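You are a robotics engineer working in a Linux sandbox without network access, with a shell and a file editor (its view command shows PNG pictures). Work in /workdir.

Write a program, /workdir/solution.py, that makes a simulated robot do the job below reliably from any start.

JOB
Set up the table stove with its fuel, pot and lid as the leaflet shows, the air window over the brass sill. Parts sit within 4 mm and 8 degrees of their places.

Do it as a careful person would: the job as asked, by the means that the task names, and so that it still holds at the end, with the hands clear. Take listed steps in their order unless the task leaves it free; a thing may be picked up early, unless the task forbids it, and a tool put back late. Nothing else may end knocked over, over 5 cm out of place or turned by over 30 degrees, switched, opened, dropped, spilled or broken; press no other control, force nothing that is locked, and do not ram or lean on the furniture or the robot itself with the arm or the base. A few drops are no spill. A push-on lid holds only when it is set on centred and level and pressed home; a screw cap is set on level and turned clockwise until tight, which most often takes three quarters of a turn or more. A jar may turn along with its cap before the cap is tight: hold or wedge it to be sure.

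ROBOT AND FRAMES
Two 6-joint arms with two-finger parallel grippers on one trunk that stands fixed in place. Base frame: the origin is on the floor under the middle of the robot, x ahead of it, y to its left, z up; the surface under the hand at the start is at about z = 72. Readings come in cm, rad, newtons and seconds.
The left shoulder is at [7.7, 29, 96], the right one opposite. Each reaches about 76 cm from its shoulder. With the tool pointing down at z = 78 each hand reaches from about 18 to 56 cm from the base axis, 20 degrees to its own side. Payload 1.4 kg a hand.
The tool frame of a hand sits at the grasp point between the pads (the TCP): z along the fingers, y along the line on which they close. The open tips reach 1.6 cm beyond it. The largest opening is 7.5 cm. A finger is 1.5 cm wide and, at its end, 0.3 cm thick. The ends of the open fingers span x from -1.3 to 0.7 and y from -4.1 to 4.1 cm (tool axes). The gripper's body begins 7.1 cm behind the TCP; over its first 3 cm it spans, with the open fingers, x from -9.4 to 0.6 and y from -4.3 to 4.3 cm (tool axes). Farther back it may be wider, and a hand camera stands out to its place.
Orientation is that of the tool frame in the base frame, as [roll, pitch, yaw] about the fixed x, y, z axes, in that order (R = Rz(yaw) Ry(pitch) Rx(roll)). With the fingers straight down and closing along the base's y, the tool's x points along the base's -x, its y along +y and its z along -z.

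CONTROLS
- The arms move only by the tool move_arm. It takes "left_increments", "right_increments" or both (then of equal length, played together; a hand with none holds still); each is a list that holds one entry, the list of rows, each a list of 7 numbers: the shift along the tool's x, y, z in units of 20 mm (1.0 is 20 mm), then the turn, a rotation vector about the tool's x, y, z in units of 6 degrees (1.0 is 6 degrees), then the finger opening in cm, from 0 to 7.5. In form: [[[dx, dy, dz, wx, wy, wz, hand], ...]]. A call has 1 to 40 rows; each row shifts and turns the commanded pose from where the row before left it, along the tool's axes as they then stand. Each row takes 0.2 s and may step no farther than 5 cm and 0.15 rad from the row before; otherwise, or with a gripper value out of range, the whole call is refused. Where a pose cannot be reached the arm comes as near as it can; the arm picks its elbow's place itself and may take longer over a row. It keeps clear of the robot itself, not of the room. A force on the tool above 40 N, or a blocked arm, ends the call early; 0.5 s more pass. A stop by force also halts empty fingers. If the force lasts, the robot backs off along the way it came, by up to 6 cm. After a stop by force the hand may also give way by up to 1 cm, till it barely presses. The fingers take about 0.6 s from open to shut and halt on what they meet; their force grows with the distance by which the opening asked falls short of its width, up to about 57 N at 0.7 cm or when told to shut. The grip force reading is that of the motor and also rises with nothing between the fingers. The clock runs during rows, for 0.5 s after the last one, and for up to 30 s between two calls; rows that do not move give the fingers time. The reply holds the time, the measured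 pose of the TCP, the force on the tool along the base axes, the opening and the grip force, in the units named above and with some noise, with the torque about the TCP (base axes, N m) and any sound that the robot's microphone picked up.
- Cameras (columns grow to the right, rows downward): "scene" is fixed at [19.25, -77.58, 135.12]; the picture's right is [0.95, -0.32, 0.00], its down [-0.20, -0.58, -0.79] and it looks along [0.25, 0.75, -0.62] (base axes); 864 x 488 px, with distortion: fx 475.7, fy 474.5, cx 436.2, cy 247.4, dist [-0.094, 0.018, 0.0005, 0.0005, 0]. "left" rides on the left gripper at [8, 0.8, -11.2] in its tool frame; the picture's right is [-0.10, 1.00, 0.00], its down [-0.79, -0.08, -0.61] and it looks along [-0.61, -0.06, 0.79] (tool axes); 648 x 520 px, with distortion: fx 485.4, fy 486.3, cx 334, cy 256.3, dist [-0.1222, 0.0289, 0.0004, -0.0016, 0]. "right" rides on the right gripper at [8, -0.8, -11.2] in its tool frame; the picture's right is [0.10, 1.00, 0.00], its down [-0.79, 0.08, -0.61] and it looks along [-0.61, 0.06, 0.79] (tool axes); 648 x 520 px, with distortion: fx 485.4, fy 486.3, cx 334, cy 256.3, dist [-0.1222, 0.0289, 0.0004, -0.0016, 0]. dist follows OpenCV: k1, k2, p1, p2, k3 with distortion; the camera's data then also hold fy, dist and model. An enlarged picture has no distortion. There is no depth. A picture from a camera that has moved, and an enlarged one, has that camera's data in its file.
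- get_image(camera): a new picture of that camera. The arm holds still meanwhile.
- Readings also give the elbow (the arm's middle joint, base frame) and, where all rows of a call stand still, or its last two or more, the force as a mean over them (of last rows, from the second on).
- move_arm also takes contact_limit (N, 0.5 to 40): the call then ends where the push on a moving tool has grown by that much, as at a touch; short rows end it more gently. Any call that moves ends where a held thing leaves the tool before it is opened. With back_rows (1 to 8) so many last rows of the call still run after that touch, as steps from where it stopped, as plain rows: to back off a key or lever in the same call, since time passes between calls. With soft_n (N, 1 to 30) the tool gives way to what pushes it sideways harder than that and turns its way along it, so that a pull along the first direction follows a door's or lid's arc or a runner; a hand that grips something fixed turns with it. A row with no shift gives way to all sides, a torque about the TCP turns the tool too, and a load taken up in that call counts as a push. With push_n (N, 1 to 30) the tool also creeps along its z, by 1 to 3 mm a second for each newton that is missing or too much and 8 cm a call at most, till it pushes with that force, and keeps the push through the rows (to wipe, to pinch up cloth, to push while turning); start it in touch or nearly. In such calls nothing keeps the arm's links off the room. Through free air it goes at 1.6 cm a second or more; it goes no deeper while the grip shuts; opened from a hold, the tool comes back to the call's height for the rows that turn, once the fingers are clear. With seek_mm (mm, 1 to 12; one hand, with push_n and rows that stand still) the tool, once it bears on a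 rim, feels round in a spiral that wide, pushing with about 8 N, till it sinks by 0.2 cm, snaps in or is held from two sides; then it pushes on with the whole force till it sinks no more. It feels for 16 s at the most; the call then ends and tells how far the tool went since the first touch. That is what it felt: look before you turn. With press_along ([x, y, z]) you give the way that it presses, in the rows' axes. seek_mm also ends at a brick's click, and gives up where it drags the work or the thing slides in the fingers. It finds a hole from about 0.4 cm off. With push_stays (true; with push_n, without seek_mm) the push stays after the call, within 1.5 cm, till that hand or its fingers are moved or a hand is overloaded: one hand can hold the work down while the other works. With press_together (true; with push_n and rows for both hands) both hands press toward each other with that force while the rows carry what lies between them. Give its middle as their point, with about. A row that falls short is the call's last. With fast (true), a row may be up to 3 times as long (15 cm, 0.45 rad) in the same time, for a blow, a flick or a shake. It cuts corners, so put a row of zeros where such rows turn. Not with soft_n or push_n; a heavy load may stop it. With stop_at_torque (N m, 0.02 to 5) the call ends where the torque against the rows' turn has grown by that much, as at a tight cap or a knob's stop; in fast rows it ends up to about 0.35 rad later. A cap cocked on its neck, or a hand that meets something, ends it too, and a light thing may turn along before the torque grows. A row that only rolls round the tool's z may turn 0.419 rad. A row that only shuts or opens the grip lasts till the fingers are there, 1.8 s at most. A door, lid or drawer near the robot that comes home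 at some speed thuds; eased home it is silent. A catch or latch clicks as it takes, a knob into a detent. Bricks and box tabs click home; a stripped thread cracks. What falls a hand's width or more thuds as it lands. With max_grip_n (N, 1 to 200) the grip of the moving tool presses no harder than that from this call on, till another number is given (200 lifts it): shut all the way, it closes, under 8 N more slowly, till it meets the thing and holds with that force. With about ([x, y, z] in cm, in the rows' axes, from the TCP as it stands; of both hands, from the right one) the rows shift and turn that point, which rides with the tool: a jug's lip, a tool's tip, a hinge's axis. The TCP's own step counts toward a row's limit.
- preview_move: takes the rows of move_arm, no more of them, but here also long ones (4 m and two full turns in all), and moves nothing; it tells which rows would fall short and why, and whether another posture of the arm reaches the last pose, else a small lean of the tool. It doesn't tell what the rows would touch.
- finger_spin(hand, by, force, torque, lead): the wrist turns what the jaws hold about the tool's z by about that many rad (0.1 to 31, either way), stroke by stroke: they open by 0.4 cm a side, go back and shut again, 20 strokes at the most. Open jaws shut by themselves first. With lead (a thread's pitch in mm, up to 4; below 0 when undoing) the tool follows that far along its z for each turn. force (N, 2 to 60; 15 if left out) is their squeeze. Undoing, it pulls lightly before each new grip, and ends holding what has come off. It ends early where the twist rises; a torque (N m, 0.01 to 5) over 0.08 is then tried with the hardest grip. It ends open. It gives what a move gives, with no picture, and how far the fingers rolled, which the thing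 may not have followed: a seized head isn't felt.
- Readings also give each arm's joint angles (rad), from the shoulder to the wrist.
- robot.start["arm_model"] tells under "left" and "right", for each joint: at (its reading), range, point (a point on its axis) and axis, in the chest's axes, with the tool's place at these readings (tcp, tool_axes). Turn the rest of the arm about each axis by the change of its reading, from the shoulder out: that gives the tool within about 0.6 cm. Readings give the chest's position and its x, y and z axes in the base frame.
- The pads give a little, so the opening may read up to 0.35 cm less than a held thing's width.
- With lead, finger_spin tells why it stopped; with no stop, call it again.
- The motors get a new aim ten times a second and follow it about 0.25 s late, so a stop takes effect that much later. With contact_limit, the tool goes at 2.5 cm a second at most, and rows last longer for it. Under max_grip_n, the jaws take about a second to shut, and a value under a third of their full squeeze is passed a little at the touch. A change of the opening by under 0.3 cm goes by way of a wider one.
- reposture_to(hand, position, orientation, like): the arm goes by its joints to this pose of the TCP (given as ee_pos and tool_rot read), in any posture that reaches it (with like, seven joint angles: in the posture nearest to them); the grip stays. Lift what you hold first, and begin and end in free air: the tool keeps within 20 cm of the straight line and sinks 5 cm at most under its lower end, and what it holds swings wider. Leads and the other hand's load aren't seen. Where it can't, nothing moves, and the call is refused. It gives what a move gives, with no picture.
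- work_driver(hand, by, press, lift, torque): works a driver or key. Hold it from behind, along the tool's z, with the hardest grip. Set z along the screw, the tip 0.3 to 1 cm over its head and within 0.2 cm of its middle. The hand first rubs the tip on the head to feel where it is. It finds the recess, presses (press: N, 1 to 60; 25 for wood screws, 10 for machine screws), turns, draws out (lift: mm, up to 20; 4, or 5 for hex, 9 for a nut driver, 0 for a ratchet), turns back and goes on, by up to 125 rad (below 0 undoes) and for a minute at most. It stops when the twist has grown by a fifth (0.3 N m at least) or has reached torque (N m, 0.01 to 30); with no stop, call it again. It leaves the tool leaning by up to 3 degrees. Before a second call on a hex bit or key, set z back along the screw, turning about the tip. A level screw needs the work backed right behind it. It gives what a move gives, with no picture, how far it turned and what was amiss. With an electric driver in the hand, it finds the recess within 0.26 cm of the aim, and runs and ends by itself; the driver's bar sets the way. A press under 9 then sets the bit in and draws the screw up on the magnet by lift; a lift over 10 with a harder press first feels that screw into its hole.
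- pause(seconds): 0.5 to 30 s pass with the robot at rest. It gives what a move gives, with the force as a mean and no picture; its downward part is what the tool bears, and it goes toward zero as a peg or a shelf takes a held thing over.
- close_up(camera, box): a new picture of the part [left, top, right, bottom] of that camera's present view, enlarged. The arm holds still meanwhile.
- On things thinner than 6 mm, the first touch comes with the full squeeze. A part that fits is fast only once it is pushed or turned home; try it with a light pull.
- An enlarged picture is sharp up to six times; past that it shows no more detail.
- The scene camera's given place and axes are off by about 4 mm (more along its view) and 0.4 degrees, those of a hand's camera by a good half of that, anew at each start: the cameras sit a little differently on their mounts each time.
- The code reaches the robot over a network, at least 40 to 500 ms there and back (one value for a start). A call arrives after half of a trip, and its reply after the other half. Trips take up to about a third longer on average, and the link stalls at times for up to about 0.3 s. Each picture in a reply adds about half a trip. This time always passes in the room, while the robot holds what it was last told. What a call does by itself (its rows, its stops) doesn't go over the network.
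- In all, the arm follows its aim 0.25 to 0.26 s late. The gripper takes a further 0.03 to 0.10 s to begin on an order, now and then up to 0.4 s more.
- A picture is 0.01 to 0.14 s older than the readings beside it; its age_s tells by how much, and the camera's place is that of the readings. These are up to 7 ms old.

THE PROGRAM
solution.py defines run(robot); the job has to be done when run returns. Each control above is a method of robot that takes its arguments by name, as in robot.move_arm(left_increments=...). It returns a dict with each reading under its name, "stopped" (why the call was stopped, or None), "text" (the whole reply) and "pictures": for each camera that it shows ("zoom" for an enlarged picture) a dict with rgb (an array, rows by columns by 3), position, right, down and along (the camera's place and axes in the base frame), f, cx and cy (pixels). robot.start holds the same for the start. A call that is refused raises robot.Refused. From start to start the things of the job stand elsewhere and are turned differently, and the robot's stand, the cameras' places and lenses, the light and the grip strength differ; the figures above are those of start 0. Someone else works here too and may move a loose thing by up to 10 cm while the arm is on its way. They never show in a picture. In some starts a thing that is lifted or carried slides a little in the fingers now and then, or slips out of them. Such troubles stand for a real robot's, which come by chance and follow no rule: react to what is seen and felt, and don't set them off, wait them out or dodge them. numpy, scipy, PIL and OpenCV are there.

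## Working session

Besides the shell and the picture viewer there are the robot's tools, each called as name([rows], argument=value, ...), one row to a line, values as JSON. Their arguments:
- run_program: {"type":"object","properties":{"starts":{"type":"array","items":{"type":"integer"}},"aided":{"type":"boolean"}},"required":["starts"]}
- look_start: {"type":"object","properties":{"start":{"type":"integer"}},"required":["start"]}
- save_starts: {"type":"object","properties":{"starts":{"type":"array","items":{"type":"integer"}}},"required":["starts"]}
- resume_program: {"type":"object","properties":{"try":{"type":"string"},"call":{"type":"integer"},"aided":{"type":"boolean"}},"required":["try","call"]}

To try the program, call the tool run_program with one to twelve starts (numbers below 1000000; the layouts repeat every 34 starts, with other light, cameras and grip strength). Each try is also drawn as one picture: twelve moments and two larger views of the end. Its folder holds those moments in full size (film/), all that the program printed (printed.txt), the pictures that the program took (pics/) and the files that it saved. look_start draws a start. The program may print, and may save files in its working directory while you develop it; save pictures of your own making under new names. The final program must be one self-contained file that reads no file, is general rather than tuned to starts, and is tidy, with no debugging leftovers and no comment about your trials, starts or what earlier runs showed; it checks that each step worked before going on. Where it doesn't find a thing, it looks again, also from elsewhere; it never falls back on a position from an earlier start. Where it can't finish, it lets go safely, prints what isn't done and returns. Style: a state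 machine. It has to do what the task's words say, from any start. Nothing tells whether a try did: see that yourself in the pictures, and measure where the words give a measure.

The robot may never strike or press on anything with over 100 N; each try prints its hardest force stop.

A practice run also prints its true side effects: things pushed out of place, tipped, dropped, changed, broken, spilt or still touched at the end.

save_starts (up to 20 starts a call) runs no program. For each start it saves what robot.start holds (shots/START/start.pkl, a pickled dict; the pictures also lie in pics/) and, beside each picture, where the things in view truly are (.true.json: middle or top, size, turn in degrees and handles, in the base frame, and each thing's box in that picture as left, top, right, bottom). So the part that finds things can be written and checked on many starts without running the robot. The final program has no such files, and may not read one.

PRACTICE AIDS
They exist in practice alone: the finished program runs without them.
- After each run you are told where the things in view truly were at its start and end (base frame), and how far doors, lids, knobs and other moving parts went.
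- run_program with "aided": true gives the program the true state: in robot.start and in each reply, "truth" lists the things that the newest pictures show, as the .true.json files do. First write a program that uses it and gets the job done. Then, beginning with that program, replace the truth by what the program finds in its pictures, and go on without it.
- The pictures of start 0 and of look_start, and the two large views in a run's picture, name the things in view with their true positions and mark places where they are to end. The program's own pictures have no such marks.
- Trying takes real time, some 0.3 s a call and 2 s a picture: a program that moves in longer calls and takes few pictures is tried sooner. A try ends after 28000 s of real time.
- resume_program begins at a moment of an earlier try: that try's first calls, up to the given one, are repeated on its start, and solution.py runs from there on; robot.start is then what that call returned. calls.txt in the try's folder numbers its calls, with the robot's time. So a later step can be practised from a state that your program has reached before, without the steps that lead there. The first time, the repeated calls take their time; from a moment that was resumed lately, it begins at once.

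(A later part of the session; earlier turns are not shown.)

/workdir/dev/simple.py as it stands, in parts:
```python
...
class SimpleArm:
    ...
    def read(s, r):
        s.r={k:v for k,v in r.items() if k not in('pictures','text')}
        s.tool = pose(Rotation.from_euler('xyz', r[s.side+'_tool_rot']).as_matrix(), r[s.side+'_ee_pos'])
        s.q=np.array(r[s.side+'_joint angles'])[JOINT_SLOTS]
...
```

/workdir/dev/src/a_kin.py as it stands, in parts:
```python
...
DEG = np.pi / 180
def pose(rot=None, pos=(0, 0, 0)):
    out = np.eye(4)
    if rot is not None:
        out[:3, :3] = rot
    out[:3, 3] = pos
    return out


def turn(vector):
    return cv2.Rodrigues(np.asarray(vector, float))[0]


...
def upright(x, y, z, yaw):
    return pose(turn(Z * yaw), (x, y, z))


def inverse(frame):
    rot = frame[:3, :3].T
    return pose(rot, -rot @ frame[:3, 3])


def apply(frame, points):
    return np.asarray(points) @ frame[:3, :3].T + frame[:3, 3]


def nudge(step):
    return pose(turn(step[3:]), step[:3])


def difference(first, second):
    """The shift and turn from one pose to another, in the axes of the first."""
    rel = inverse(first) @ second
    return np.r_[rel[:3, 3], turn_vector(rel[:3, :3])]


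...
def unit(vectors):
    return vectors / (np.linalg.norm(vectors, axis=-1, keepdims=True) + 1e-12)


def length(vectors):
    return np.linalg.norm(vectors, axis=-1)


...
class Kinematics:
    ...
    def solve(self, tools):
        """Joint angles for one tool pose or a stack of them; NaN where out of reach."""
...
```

View /workdir/dev/m.png

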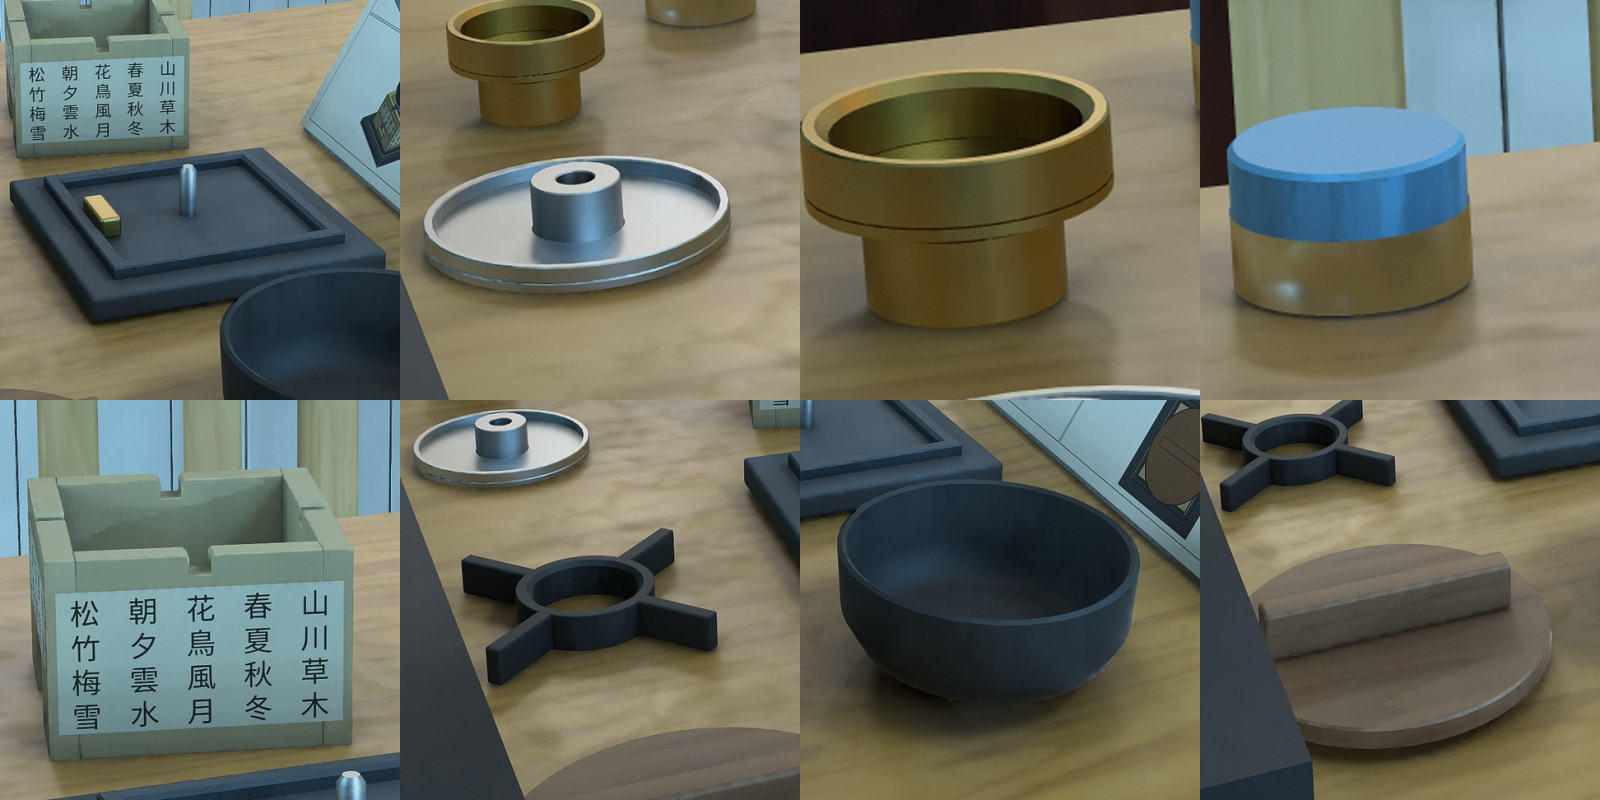

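View /workdir/dev/m2.png

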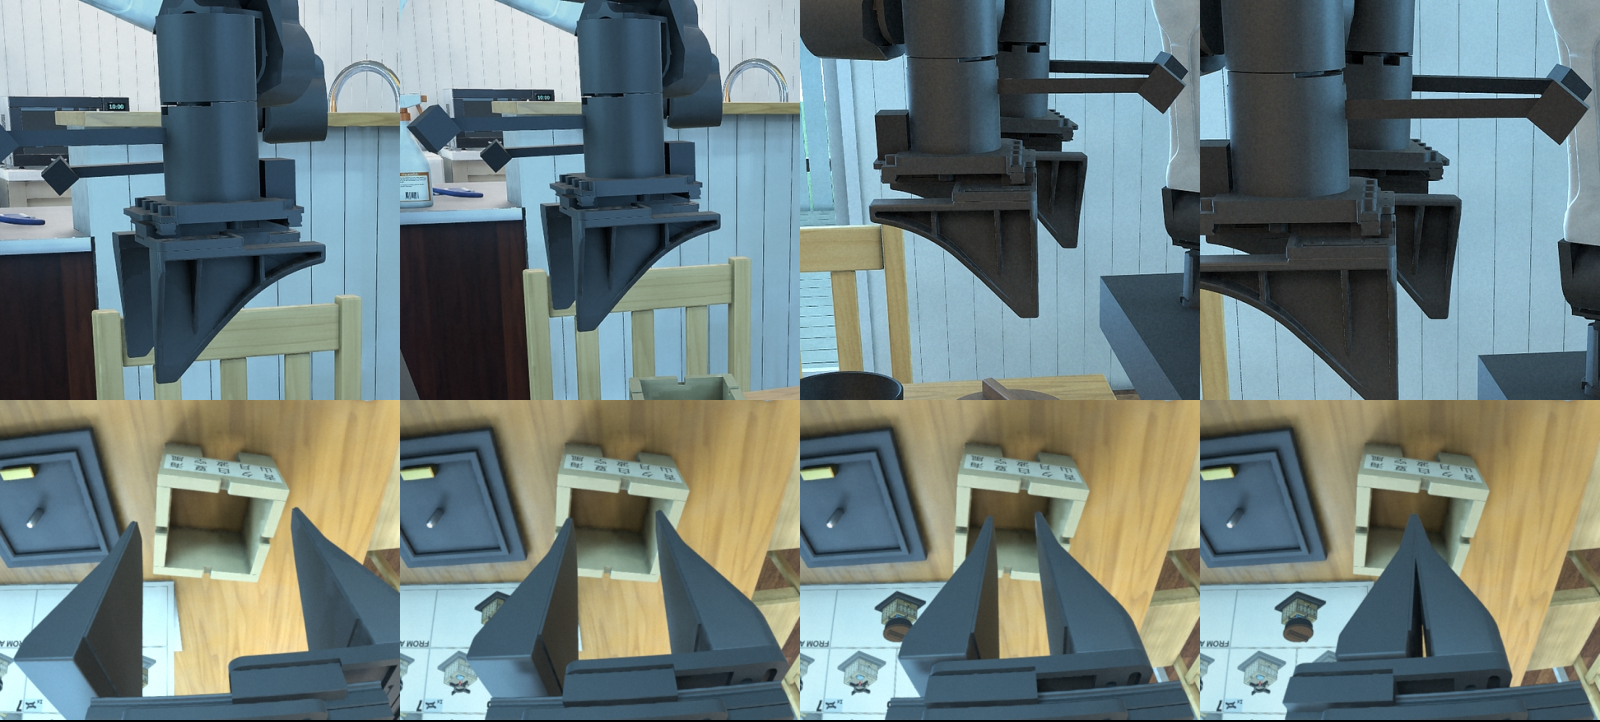

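```bash
cd /workdir; cat > dev/src/b_shape.py <<'E'
from scipy.spatial import ConvexHull

# --------------------------------------------------------------------------------------
# Solids and the edges they show to a camera
# --------------------------------------------------------------------------------------

EDGE_SPACING = 0.35


class Convex:
    """A convex solid, given by its corners."""

    def __init__(self, corners):
        self.corners = np.asarray(corners, float)
        self.planes = np.unique(np.round(ConvexHull(self.corners).equations, 6), axis=0)

    def distance(self, points):
        return (points @ self.planes[:, :3].T + self.planes[:, 3]).max(axis=-1)

    def hides(self, eye, points, grow=0.0):
        start = self.planes[:, :3] @ eye + self.planes[:, 3] - grow
        slope = (points - eye) @ self.planes[:, :3].T
        crossing = -start / np.where(np.abs(slope) < 1e-9, 1e-9, slope)
        enter = np.where(slope <= -1e-9, crossing, 0).max(axis=1)
        leave = np.where(slope > -1e-9, crossing, 1).min(axis=1)
        return np.maximum(enter, 0) < np.minimum(leave, 1)


class Block(Convex):
    """A box with edges rounded by `radius`, turned about z by quarter turns."""

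    def __init__(self, xs, ys, zs, radius=0.0, quarter=0):
        self.bounds, self.radius = np.array([xs, ys, zs], float), radius
        self.rot = np.round(turn(Z * quarter * np.pi / 2))
        super().__init__(np.array([[x, y, z] for x in xs for y in ys for z in zs]) @ self.rot.T)

    def edges(self):
        """Rows of point, the two face normals, the rounding, and whether it shows as a crease."""
        rows = []
        for axis in range(3):
            first, second = (axis + 1) % 3, (axis + 2) % 3
            low, high = self.bounds[axis]
            count = max(1, int(round((high - low) / EDGE_SPACING)))
            for i in (0, 1):
                for j in (0, 1):
                    row = np.zeros((count, 11))
                    row[:, axis] = low + (high - low) * (np.arange(count) + 0.5) / count
                    row[:, first], row[:, second] = self.bounds[first, i], self.bounds[second, j]
                    row[:, 3 + first], row[:, 6 + second] = 2 * i - 1, 2 * j - 1
                    row[:, :9] = (row[:, :9].reshape(-1, 3) @ self.rot.T).reshape(-1, 9)
                    row[:, 9:] = self.radius, 1
                    rows.append(row)
        return np.vstack(rows)

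    def outline(self, eye):
        return np.zeros((0, 3)), np.zeros((0, 3)), np.zeros((0, 3))


class Lathe:
    """A solid of revolution; the profile runs counter-clockwise in (radius, height)."""

    def __init__(self, profile, smooth=()):
        self.profile, self.smooth = np.array(profile, float), smooth
        self.steps = np.roll(self.profile, -1, axis=0) - self.profile
        self.normals = unit(np.c_[self.steps[:, 1], -self.steps[:, 0]])

    def distance(self, points):
        flat = np.stack([length(points[..., :2]), points[..., 2]], axis=-1)[..., None, :]
        rel = flat - self.profile
        along = np.clip((rel * self.steps).sum(-1) / (self.steps ** 2).sum(-1), 0, 1)
        gap = length(rel - along[..., None] * self.steps).min(axis=-1)
        rise = np.where(self.steps[:, 1] == 0, 1e-12, self.steps[:, 1])
        level = rel[..., 1] / rise
        crossings = ((level >= 0) & (level < 1) & (level * self.steps[:, 0] > rel[..., 0])).sum(axis=-1)
        return np.where(crossings % 2 == 1, -gap, gap)

    def hides(self, eye, points, grow=0.0):
        ray, hidden = points - eye, np.zeros(len(points), bool)
        for (radius, height), (out, up) in zip(self.profile, self.steps):
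            if abs(up) < 1e-6:
                t = (height - eye[2]) / (ray[:, 2] + 1e-12)
                reached = length(eye[:2] + t[:, None] * ray[:, :2])
                hidden |= (t > 0) & (t < 1) & (np.abs(reached - radius - out / 2) < abs(out) / 2 + grow)
                continue
            start, rate = radius + out / up * (eye[2] - height), out / up * ray[:, 2]
            a = (ray[:, :2] ** 2).sum(1) - rate ** 2 + 1e-12
            b = ray[:, :2] @ eye[:2] - start * rate
            square = b * b - a * (eye[:2] @ eye[:2] - start ** 2)
            for sign in (-1, 1):
                t = (-b + sign * np.sqrt(np.maximum(square, 0))) / a
                level = (eye[2] + t * ray[:, 2] - height) / up
                hidden |= (square > 0) & (t > 0) & (t < 1) & (level >= 0) & (level <= 1)
        return hidden

    def edges(self):
        rows = []
        for i, (radius, height) in enumerate(self.profile):
            if radius > 0:
                count = int(np.clip(2 * np.pi * radius / EDGE_SPACING * 1.3, 16, 110))
                angle = 2 * np.pi * (np.arange(count) + 0.5) / count
                radial = np.c_[np.cos(angle), np.sin(angle), 0 * angle]
                sides = [radial * out + Z * up for out, up in self.normals[[i - 1, i]]]
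                rows.append(np.c_[radial * radius + Z * height, sides[0], sides[1],
                                  np.zeros(count), np.full(count, i not in self.smooth)])
        return np.vstack(rows)

    def outline(self, eye):
        """Points, directions and outward normals where the round walls turn away from the eye."""
        rows = []
        for (radius, height), step, (out, up) in zip(self.profile, self.steps, self.normals):
            cos = (out * radius + up * (height - eye[2])) / (out * length(eye[:2]) + 1e-9)
            if out < 0.2 or abs(cos) >= 1:
                continue
            count = max(1, int(round(length(step) / EDGE_SPACING * 1.3)))
            for sign in (-1, 1):
                angle = np.arctan2(eye[1], eye[0]) + sign * np.arccos(cos)
                radial = np.array([np.cos(angle), np.sin(angle), 0])
                direction = radial * step[0] + Z * step[1]
                rows += [np.r_[radial * radius + Z * height + direction * (k + 0.5) / count,
                               unit(direction), radial * out + Z * up] for k in range(count)]
        rows = np.array(rows).reshape(-1, 9)
        return rows[:, :3], rows[:, 3:6], rows[:, 6:]


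class Shape:
    """A union of solids, standing on z = 0."""

    def __init__(self, solids, marked=None):
        self.solids = solids
        rows = []
        for solid in solids:
            row = solid.edges()
            others = [other for other in solids if other is not solid]
            if others:
                filled = [np.min([other.distance(row[:, :3] + 0.02 * (a * row[:, 3:6] + b * row[:, 6:9]))
                                  for other in others], axis=0) < 0 for a, b in ((1, 1), (1, -1), (-1, 1))]
                count = np.sum(filled, axis=0)
                row[count == 2, 9] = 0
                row[(count == 2) & ~filled[1], 6:9] *= -1
                row[(count == 2) & ~filled[2], 3:6] *= -1
                row = row[(count == 0) | (count == 2) & filled[0]]
            rows.append(row)
        self.rows = np.vstack(rows)
        self.height = self.rows[:, 2].max()
        self.radius = length(self.rows[:, :2]).max()

    def distance(self, points):
        return np.min([solid.distance(points) for solid in self.solids], axis=0)

    def hides(self, eye, points, grow=0.0):
        return np.any([solid.hides(eye, points, grow) for solid in self.solids], axis=0)

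    def edges_from(self, eye):
        """Points, directions and outward normals of the edges that the eye can see."""
        point, first, second = self.rows[:, :3], self.rows[:, 3:6], self.rows[:, 6:9]
        sight = unit(eye - point)
        facing = (first * sight).sum(1)[:, None], (second * sight).sum(1)[:, None]
        contour = facing[0] * facing[1] < 0
        outward = unit(np.where(contour, first * np.abs(facing[1]) + second * np.abs(facing[0]), first + second))
        probe = point + 0.02 * unit(first + second)
        point = point + self.rows[:, 9:10] * (outward - first - second)
        keep = contour[:, 0] | (self.rows[:, 10] > 0) & (facing[0][:, 0] > 0)
        parts = [(point[keep], unit(np.cross(first, second))[keep], outward[keep], probe[keep], contour[keep, 0])]
        for solid in self.solids:
            point, direction, outward = solid.outline(eye)
            parts.append((point, direction, outward, point + 0.02 * outward, np.ones(len(point), bool)))
        point, direction, outward, probe, contour = (np.concatenate(column) for column in zip(*parts))
        seen = ~self.hides(eye, probe + 0.02 * unit(eye - probe))
        return point[seen], direction[seen], outward[seen], contour[seen]
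E
cat > dev/geo.py <<'E'
import sys,pickle,json; sys.path.insert(0,'/workdir/dev/src')
exec(open('/workdir/dev/src/a_kin.py').read()); exec(open('/workdir/dev/src/b_shape.py').read())
np.set_printoptions(precision=3, suppress=True, linewidth=160)
NAMES={'slate stove base':'base','round ash pan':'pan','brass fire cup':'cup','blue fuel tablet':'tablet','clay stove':'stove','iron cross trivet':'trivet','black stew pot':'pot','wooden pot lid':'lid','leaflet':'leaflet'}
P0=dict(
 base=dict(h=1.3,rr=.15,fo=7.0,fi=6.25,ft=1.9,pr=.5,pt=.28,pz=4.2,sx=1.75,s0=6.0,s1=4.9,sz=2.3,top=4.7),
 pan=dict(rz=.7,ri=4.15,fz=.3,hr=1.2,hole=.55,top=1.8),
 cup=dict(sr=1.55,bz=1.6,ti=2.25,ri=2.0,cz=2.85,fz=1.9,top=3.1),
 tablet=dict(fz=1.3,br=1.85,cz=2.3,tr=1.78,top=2.4),
 stove=dict(i=4.9,nw=.5,nz=7.4,ww=2.0,wz=2.4,top=8.2),
 trivet=dict(ri=2.2,ro=2.7,w=.35,top=1.6,rr=.08),
 pot=dict(ri=6.4,r0=4.0,r1=5.8,r2=6.7,top=5.7,z1=1.2,z2=3.0),
 lid=dict(lr=6.2,lz=.6,dz=1.6,hx=5.5,hy=.8,top=3.8,rr=.15))
def make(n,p):
    p=type('P',(),p)
    if n=='base': return Shape([Block((-8.8,8.8),(-8.8,8.8),(0,p.h),p.rr)]+[Block((-p.fo,p.fi),(p.fi,p.fo),(p.h,p.ft),0,k) for k in range(4)]+
        [Block((-p.sx,p.sx),(-p.s0,-p.s1),(p.h,p.sz),.08),Lathe([(0,p.h),(p.pr,p.h),(p.pr,p.pz),(p.pt,p.top),(0,p.top)],smooth=(2,))])
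    if n=='pan': return Shape([Lathe([(p.hole,0),(4.4,0),(4.4,p.rz),(p.ri,p.rz),(p.ri,p.fz),(p.hr,p.fz),(p.hr,p.top),(p.hole,p.top)])])
    if n=='cup': return Shape([Lathe([(0,0),(p.sr,0),(p.sr,p.bz),(2.45,p.bz),(2.45,p.top),(p.ti,p.top),(p.ri,p.cz),(p.ri,p.fz),(0,p.fz)])])
    if n=='tablet': return Shape([Lathe([(0,0),(1.9,0),(1.9,p.fz),(p.br,p.cz),(p.tr,p.top),(0,p.top)],smooth=(3,))])
    if n=='stove':
        s=[]
        for k in range(4):
            s+=[Block((-6,-p.nw),(-6,-p.i),(p.nz,p.top),0,k),Block((p.nw,p.i),(-6,-p.i),(p.nz,p.top),0,k),Block((-6,p.i),(-6,-p.i),(p.wz if k==0 else 0,p.nz),0,k)]
        return Shape(s+[Block((-6,-p.ww),(-6,-p.i),(0,p.wz)),Block((p.ww,p.i),(-6,-p.i),(0,p.wz))])
    if n=='trivet': return Shape([Lathe([(p.ri,0),(p.ro,0),(p.ro,p.top),(p.ri,p.top)])]+[Block((2.4,6.3),(-p.w,p.w),(0,p.top),p.rr,k) for k in range(4)])
    if n=='pot': return Shape([Lathe([(0,0),(p.r0,0),(p.r1,p.z1),(p.r2,p.z2),(6.8,p.top),(p.ri,p.top),(p.r2-.4,p.z2),(p.r1-.3,p.z1+.3),(p.r0,.4),(0,.4)],smooth=(1,2,3,6,7,8))])
    if n=='lid': return Shape([Lathe([(0,0),(p.lr,0),(p.lr,p.lz),(7.1,p.lz),(7.1,p.dz),(0,p.dz)]),Block((-p.hx,p.hx),(-p.hy,p.hy),(p.dz-.3,p.top),p.rr)])
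def truth_of(start):
    return {NAMES[t['name']]:upright(t['centre'][0],t['centre'][1],72,t['yaw']*DEG) for t in start['truth']}
def camframe(p): return pose(np.array([p['right'],p['down'],p['along']]).T,p['position'])
def ortho(T):
    u,_,v=np.linalg.svd(T[:3,:3]); return pose(u@v,T[:3,3])
E
cat > dev/src/c_view.py <<'E'

# --------------------------------------------------------------------------------------
# Pictures, and the fit of a shape's edges to one
# --------------------------------------------------------------------------------------


class View:
    """A picture without its lens distortion."""

    def __init__(self, picture):
        rgb = np.ascontiguousarray(picture["rgb"])
        self.f, self.centre = picture["f"], np.array([picture["cx"], picture["cy"]])
        self.valid = np.ones(rgb.shape[:2], np.uint8)
        if picture.get("dist") is not None:
            border = 24
            lens = np.array([[self.f, 0, self.centre[0]], [0, picture["fy"], self.centre[1]], [0, 0, 1]])
            self.centre = self.centre + border
            ideal = np.array([[self.f, 0, self.centre[0]], [0, self.f, self.centre[1]], [0, 0, 1]])
            size = (rgb.shape[1] + 2 * border, rgb.shape[0] + 2 * border)
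            maps = cv2.initUndistortRectifyMap(lens, np.array(picture["dist"], float), None, ideal, size, cv2.CV_32FC1)
            rgb = cv2.remap(rgb, *maps, cv2.INTER_CUBIC, borderMode=cv2.BORDER_REPLICATE)
            self.valid = cv2.remap(self.valid, *maps, cv2.INTER_NEAREST)
        self.valid = cv2.erode(self.valid, np.ones((5, 5), np.uint8), borderValue=0) > 0
        self.rgb = rgb
        self.tone = cv2.GaussianBlur(np.log(rgb.astype(np.float32) + 25), (0, 0), 0.7)
        axes = np.array([picture["right"], picture["down"], picture["along"]]).T
        self.told = pose(Rotation.from_matrix(axes).as_matrix(), picture["position"])

    def project(self, points):
        return points[..., :2] / np.maximum(points[..., 2:], 0.5) * self.f + self.centre

    def lookup(self, layer, pixels):
        """The layer's values at these pixels, and whether they lie in the picture."""
        rows, columns = self.valid.shape
        column = np.clip(pixels[..., 0] + 0.5, 0, columns - 1).astype(int)
        row = np.clip(pixels[..., 1] + 0.5, 0, rows - 1).astype(int)
        return layer[row, column], self.valid[row, column]

    def contrast(self, pixels, normals, reach):
        """How fast the colour changes along each normal, at whole pixels out to `reach` both ways."""
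        steps = np.arange(-reach - 1, reach + 2)[None, :, None] * normals[:, None, :]
        along = normals[:, ::-1] * [1.5, -1.5]
        profile = 0
        for side in (-1, 0, 1):
            spots = ((pixels + side * along)[:, None, :] + steps).astype(np.float32)
            profile = profile + cv2.remap(self.tone, spots[..., 0], spots[..., 1], cv2.INTER_LINEAR,
                                          borderMode=cv2.BORDER_REPLICATE) / 3
        return length(profile[:, 2:] - profile[:, :-2]) / 2


def image_edges(view, relative, points, directions):
    """Pixels and normals of edge points, and how a small move of the shape shifts them along the normals."""
    spots, along = apply(relative, points), directions @ relative[:3, :3].T
    pixels = view.project(spots)
    normals = unit((view.project(spots + 0.01 * along) - pixels)[:, ::-1] * [1, -1])
    depth = np.maximum(spots[:, 2:], 0.5)
    push = np.c_[normals, -(normals * spots[:, :2]).sum(1) / depth[:, 0]] * view.f / depth @ relative[:3, :3]
    return pixels, normals, np.c_[push, np.cross(points, push)]


def contrast_peaks(contrast, floor, most=6):
    """Offsets (pixels) and strengths of the strongest edges along each normal."""
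    left, middle, right = contrast[:, :-2], contrast[:, 1:-1], contrast[:, 2:]
    strength = np.where((middle > left) & (middle >= right) & (middle > floor), middle, 0)
    offset = np.arange(middle.shape[1]) - (middle.shape[1] - 1) / 2
    offset = offset + np.clip(0.5 * (left - right) / (left - 2 * middle + right - 1e-9), -0.5, 0.5)
    best = np.argsort(-strength, axis=1)[:, :most]
    return np.take_along_axis(offset, best, 1), np.take_along_axis(strength, best, 1)
E
cat > dev/geofit.py <<'E'
exec(open('/workdir/dev/geo.py').read()); exec(open('/workdir/dev/src/c_view.py').read())
import os
if os.path.exists('/workdir/dev/dims.json'):
    for n,p in json.load(open('/workdir/dev/dims.json')).items(): P0[n].update(p)
def measure(view,shape,rel,reach):
    pts,dirs,outw,cont=shape.edges_from(inverse(rel)[:3,3])
    px,nr,J=image_edges(view,rel,pts,dirs); ok=view.lookup(view.valid,px)[1]
    if getattr(view,'mask',None) is not None: ok&=~view.lookup(view.mask,px)[0]
    px,nr,J,pts=px[ok],nr[ok],J[ok],pts[ok]
    if len(px)<10: return None
    off,st=contrast_peaks(view.contrast(px,nr,reach),.012,8)
    return pts,px,nr,J,off,st/(st+.04)
def em(J,off,w,d,prior,d0,sigmas):
    for s in sigmas:
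        r=off-(J@d)[:,None]; k=w*np.exp(-.5*(r/s)**2); tot=k.sum(1); k=k/(tot+.1)[:,None]
        W=k.sum(1); t=(k*off).sum(1)
        d=np.linalg.solve(J.T@(J*W[:,None])/s**2+prior, J.T@t/s**2+prior@d0)
    r=off-(J@d)[:,None]
    return d,(w*np.exp(-.5*(r/s)**2)).max(1).mean()
def posefit(view,shape,rel,search,rs=.03,fin=1.):
    rng=np.random.default_rng(0)
    if search:
        pts,dirs,_,_=shape.edges_from(inverse(rel)[:3,3]); px,nr,J=image_edges(view,rel,pts,dirs)
        gx=cv2.Sobel(view.tone,-1,1,0)/8; gy=cv2.Sobel(view.tone,-1,0,1)/8
        maps=[]
        for k in range(8):
            a=k*np.pi/8; g=length(gx*np.cos(a)+gy*np.sin(a)); g=np.maximum(g-length(-gx*np.sin(a)+gy*np.cos(a)),0); g=g/(g+.04)
            maps.append(cv2.GaussianBlur(cv2.dilate(g,np.ones((5,5))),(0,0),1.5))
        maps=np.stack(maps,-1); b=np.round(np.arctan2(nr[:,1],nr[:,0])/(np.pi/8)).astype(int)%8
        g=np.arange(-search,search+1,3); sh=np.stack(np.meshgrid(g,g),-1).reshape(-1,2); best=(-1,)
        sub=slice(None,None,max(1,len(px)//200)); c=px.mean(0)
        for sc in (.94,.97,1,1.03,1.06):
          for an in (-.05,0,.05):
            p2=(px[sub]-c)@np.array([[np.cos(an),np.sin(an)],[-np.sin(an),np.cos(an)]])*sc+c
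            q=p2[None]+sh[:,None]; H,Wd=view.valid.shape
            r_=np.clip(q[...,1],0,H-1).astype(int); c_=np.clip(q[...,0],0,Wd-1).astype(int)
            v=(maps[r_,c_,b[sub][None]]*view.valid[r_,c_]).mean(1); i=v.argmax()
            if v[i]>best[0]: best=(v[i],sh[i],sc,an)
        _,s,sc,an=best; cen=apply(rel,pts.mean(0)); ray=unit(cen); ray2=unit(np.r_[(view.project(cen)+s-view.centre)/view.f,1])
        R=turn(ray2*an)@turn(np.cross(ray,ray2)); rel=pose(R)@rel; rel[:3,3]+=ray2*length(cen)*(1/sc-1)
    prior=np.diag([1,1,1,1/rs**2,1/rs**2,1/rs**2]); rel0=rel
    for reach,sig in ((16,(6,5,4,3,3)),(10,(3,2,2,1.5,1.5)),(6,(1.5,fin,fin,fin))) if search else ((8,(2,1.5,1.5,fin,fin)),):
        m=measure(view,shape,rel,reach)
        if m is None: return rel,0
        pts,px,nr,J,off,w=m
        d,sc=em(J,off,w,np.zeros(6),prior,difference(rel,rel0),sig); rel=rel@nudge(d)
    return rel,sc
def draw(view,shape,rel,crop=True,size=600):
    pts=shape.edges_from(inverse(rel)[:3,3])[0]; px=view.project(apply(rel,pts)); im=view.rgb[...,::-1].copy()
    c=(px.min(0)+px.max(0))/2; r=(px.max(0)-px.min(0)).max()*.55; s=size/2/r
    im=cv2.warpAffine(im,np.array([[s,0,size/2-s*c[0]],[0,s,size/2-s*c[1]]]),(size,size),flags=cv2.INTER_CUBIC)
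    im=(255*(im/255.)**.7).astype(np.uint8)
    for p in (px-c)*s+size/2: cv2.circle(im,(int(p[0]*16),int(p[1]*16)),18,(0,0,255),-1,cv2.LINE_AA,4)
    return im
def load(n):
    out=[]
    for s in (6,12,1):
        d=pickle.load(open(f'/workdir/runs/005_start{s}/log.pkl','rb')); tr=truth_of(d['start'])
        for e in d['log']:
            if NAMES.get(e['name'])==n:
                v=View(e['pic']); out.append([v,inverse(v.told)@tr[n],e['cam'],s])
    return out
def dimfit(n,obs,keys,sigs):
    p=P0[n]
    for sig in sigs:
        sh=make(n,p); alts=[]
        for k in keys: alts.append(make(n,{**p,k:p[k]+1e-3}))
        A=np.eye(len(keys))*10; B=np.zeros(len(keys))
        for o in obs:
            v=o[0]; o[1],sc=posefit(v,sh,o[1],0); o[4:]=[sc]
            m=measure(v,sh,o[1],int(3*sig+3))
            if m is None or sc<.2: continue
            pts,px,nr,J,off,w=m; eye=inverse(o[1])[:3,3]; K=[]
            from scipy.spatial import cKDTree
            for a in alts:
                p2=a.edges_from(eye)[0]; dd,ii=cKDTree(p2).query(pts); dp=(p2[ii]-pts)/1e-3; dp[dd>5e-3]=0
                K.append((dp*J[:,:3]).sum(1))
            K=np.array(K).T
            k=w*np.exp(-.5*(off/sig)**2); k=k/(k.sum(1)+.1)[:,None]; W=k.sum(1); t=(k*off).sum(1)
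            F=np.c_[K,J]; H=F.T@(F*W[:,None]); g=F.T@t; m_=len(keys); H[m_:,m_:]+=np.diag([1,1,1,100,100,100.])
            G=H[:m_,m_:]@np.linalg.inv(H[m_:,m_:]); A+=H[:m_,:m_]-G@H[m_:,:m_]; B+=g[:m_]-G@g[m_:]
        d=np.linalg.solve(A,B)*1.5
        for k,x in zip(keys,d): p[k]+=float(np.clip(x,-.1,.1))
    return p
if __name__=='__main__':
    ims=[]
    for n in sys.argv[1:]:
        obs=load(n); sh=make(n,P0[n])
        for o in obs: o[1],sc=posefit(o[0],sh,o[1],60 if o[2]=='scene' else 150,.01 if o[2]=='scene' else .04); o.append(sc)
        keys=[k for k in P0[n] if k not in('top',)]
        dimfit(n,obs,keys,[5,5,4,4,3,3,2,2,2,1.5,1.5,1.5])
        print(n,{k:round(v,3) for k,v in P0[n].items()},[round(o[4],2) for o in obs])
        sh=make(n,P0[n]); hand=sorted([o for o in obs if o[2]!='scene'],key=lambda o:-o[4])
        ims.append(np.hstack([draw(o[0],sh,o[1],size=480) for o in [obs[0],hand[0],hand[len(hand)//2]]]))
    json.dump(P0,open('/workdir/dev/dims_new.json','w'))
    cv2.imwrite('/workdir/dev/m.png',np.vstack(ims))
E
time python3 dev/geofit.py base pan cup tablet
```

```text
base {'h': 1.383, 'rr': 0.264, 'fo': 6.96, 'fi': 6.071, 'ft': 1.969, 'pr': 0.479, 'pt': 0.285, 'pz': 3.16, 'sx': 1.807, 's0': 6.07, 's1': 4.834, 'sz': 2.646, 'top': 4.7} [np.float64(0.59), np.float64(0.69), np.float64(0.69), np.float64(0.61), np.float64(0.66), np.float64(0.69), np.float64(0.64), np.float64(0.64), np.float64(0.67)]
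pan {'rz': 0.733, 'ri': 4.404, 'fz': 0.258, 'hr': 1.322, 'hole': 0.56, 'top': 1.8} [np.float64(0.58), np.float64(0.61), np.float64(0.59), np.float64(0.58), np.float64(0.53), np.float64(0.56), np.float64(0.6)]
cup {'sr': 1.613, 'bz': 1.763, 'ti': 2.238, 'ri': 2.035, 'cz': 2.897, 'fz': 2.022, 'top': 3.1} [np.float64(0.71), np.float64(0.71), np.float64(0.63), np.float64(0.72), np.float64(0.67), np.float64(0.71), np.float64(0.69), np.float64(0.78)]
tablet {'fz': 1.292, 'br': 1.823, 'cz': 2.376, 'tr': 1.803, 'top': 2.4} [np.float64(0.61), np.float64(0.7), np.float64(0.57), np.float64(0.51), np.float64(0.75), np.float64(0.42), np.float64(0.59), np.float64(0.58)]
real	0m42.153s
user	0m39.384s
sys	0m2.238s
```

View /workdir/dev/m.png

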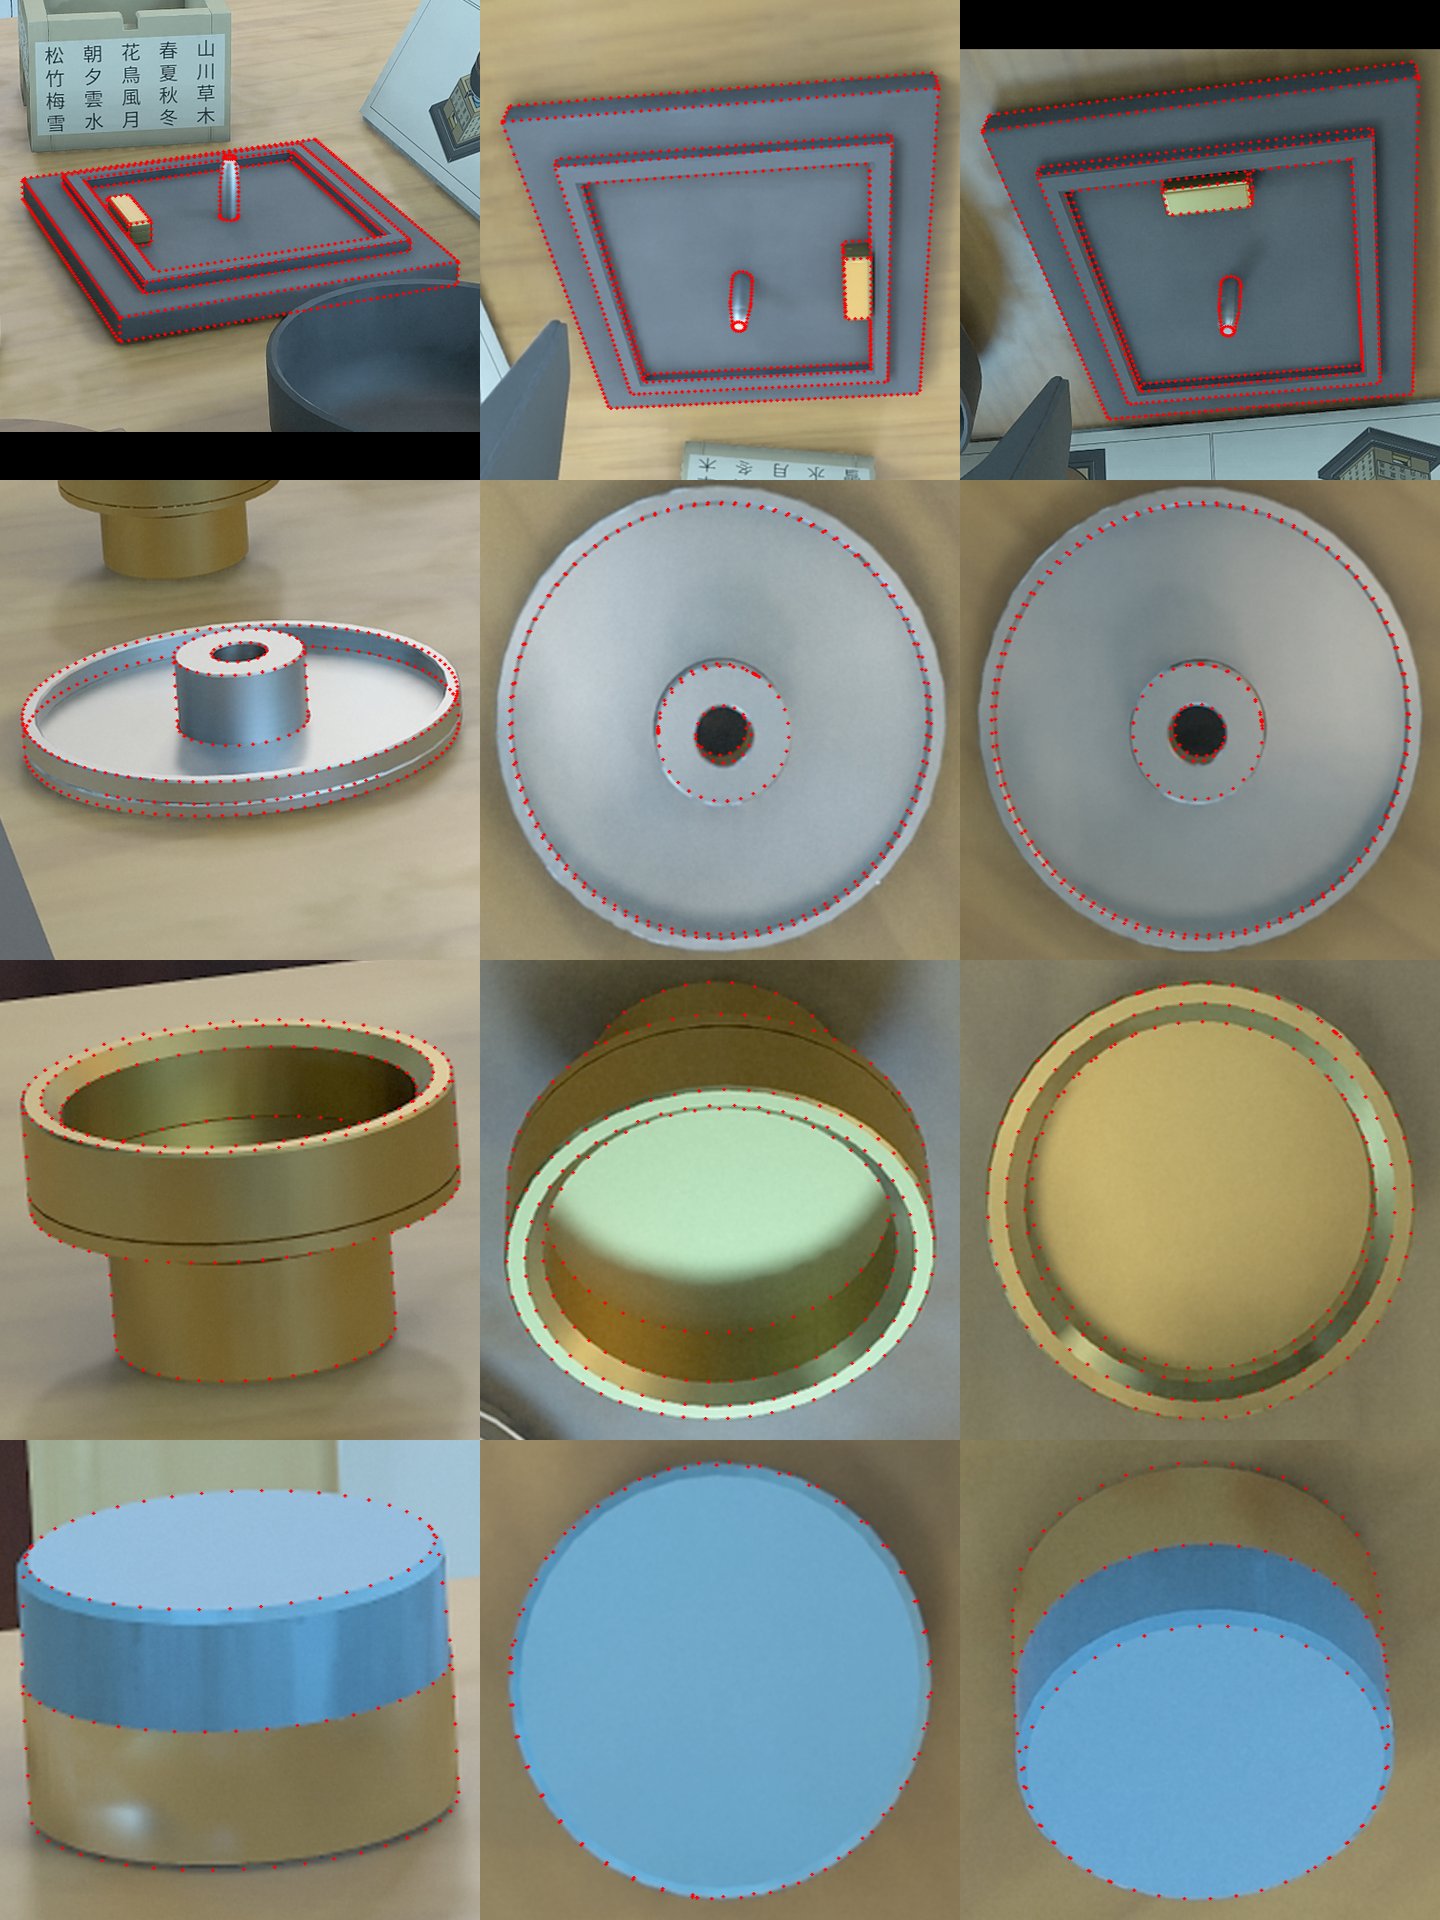

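```bash
cd /workdir; cat > dev/dims.json <<'E'
{"base":{"h":1.4,"rr":0.2,"fo":7.0,"fi":6.15,"ft":2.0,"pr":0.47,"pt":0.28,"pz":4.2,"sx":1.8,"s0":6.05,"s1":4.85,"sz":2.6},
"pan":{"rz":0.7,"ri":4.2,"fz":0.25,"hr":1.27,"hole":0.55},
"cup":{"sr":1.6,"bz":1.8,"ti":2.25,"ri":2.03,"cz":2.9,"fz":2.0},
"tablet":{"fz":1.3,"br":1.85,"cz":2.3,"tr":1.75},
"stove":{}, "trivet":{}, "pot":{}, "lid":{}}
E
sed -i 's/dimfit(n,obs,keys,\[5,5,4,4,3,3,2,2,2,1.5,1.5,1.5\])/dimfit(n,obs,keys,([] if n in ("base","pan","cup","tablet") else [5,5,4,4,3,3,2,2])+[1.5,1.5,1.5,1,1,1,1])/; s/size=480/size=400/; s/\[round(o\[4\],2) for o in obs\]/np.array([o[4] for o in obs])/' dev/geofit.py
sed -i 's/((16,(6,5,4,3,3)),(10,(3,2,2,1.5,1.5)),(6,(1.5,fin,fin,fin)))/((16,(4,4,3,3)),(10,(3,2,2,1.5,1.5)),(6,(1.5,fin,fin,fin)))/' dev/geofit.py
python3 dev/geofit.py base pan cup tablet;  python3 dev/geofit.py stove trivet pot lid
```

```text
base {'h': 1.348, 'rr': 0.26, 'fo': 6.958, 'fi': 6.063, 'ft': 1.927, 'pr': 0.496, 'pt': 0.226, 'pz': 3.741, 'sx': 1.814, 's0': 6.067, 's1': 4.829, 'sz': 2.596, 'top': 4.7} [0.6   0.701 0.693 0.612 0.664 0.695 0.663 0.652 0.681]
pan {'rz': 0.781, 'ri': 4.149, 'fz': 0.275, 'hr': 1.306, 'hole': 0.546, 'top': 1.8} [0.619 0.645 0.618 0.622 0.614 0.576 0.683]
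cup {'sr': 1.615, 'bz': 1.758, 'ti': 2.241, 'ri': 2.038, 'cz': 2.898, 'fz': 2.01, 'top': 3.1} [0.712 0.709 0.641 0.731 0.678 0.713 0.691 0.776]
tablet {'fz': 1.295, 'br': 1.886, 'cz': 2.283, 'tr': 1.784, 'top': 2.4} [0.675 0.655 0.655 0.625 0.735 0.424 0.674 0.663]
stove {'i': 4.813, 'nw': 0.433, 'nz': 7.417, 'ww': 2.027, 'wz': 3.052, 'top': 8.2} [0.673 0.649 0.663 0.665 0.695 0.622 0.648 0.672 0.668]
trivet {'ri': 2.251, 'ro': 2.882, 'w': 0.356, 'top': 1.6, 'rr': 0.089} [0.677 0.659 0.507 0.647 0.672 0.66  0.689]
pot {'ri': 6.802, 'r0': 4.391, 'r1': 5.129, 'r2': 6.592, 'top': 5.7, 'z1': 0.348, 'z2': 2.653} [0.718 0.794 0.786 0.715 0.807 0.802 0.736 0.767 0.795]
lid {'lr': 5.203, 'lz': 0.817, 'dz': 1.628, 'hx': 5.478, 'hy': 0.692, 'top': 3.8, 'rr': -0.002} [0.492 0.631 0.737 0.552 0.625 0.65  0.678]
```

View /workdir/dev/m.png

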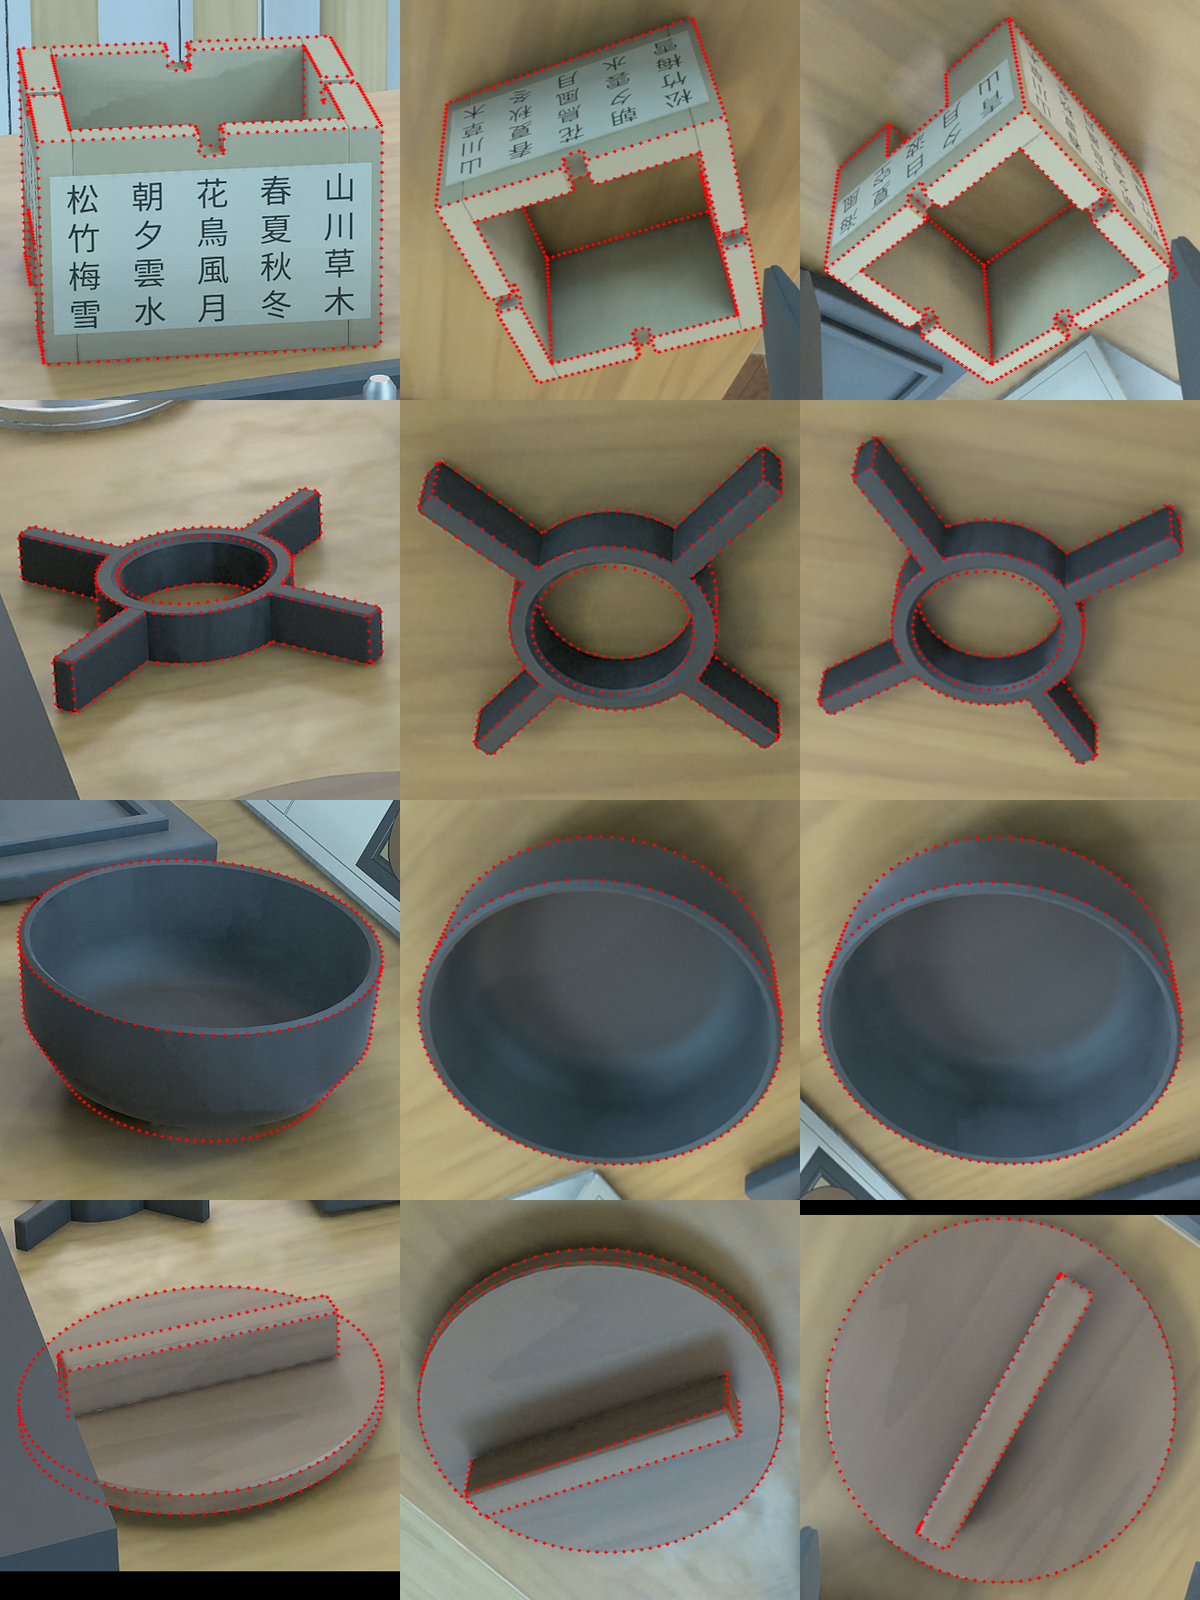

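```bash
cd /workdir; python3 - <<'E'
import cv2, numpy as np, pickle
def crop(i,x0,y0,x1,y1,g=.55):
    c=cv2.resize(i[y0:y1,x0:x1],(440,330),interpolation=cv2.INTER_CUBIC); return (255*(c/255.)**g).astype(np.uint8)
a=cv2.imread('runs/002_start0/pics/009_zoom.png'); b=cv2.imread('runs/002_start0/pics/008_zoom.png'); c=cv2.imread('runs/002_start0/pics/004_zoom.png')
L=pickle.load(open('runs/005_start6/log.pkl','rb'))['log']
g=lambda n:[e for e in L if e['cam']=='scene' and e['name']==n][0]['pic']['rgb'][...,::-1]
ims=[crop(a,430,370,590,490),crop(c,20,160,140,250,.8),crop(g('clay stove'),360,70,520,260,1),crop(g('black stew pot'),290,290,570,480,.5),crop(g('slate stove base'),220,170,460,350),crop(g('wooden pot lid'),400,300,660,480,.6)]
cv2.imwrite('dev/m.png',np.vstack([np.hstack(ims[:3]),np.hstack(ims[3:])]))
E
```

```text
(no output)
```

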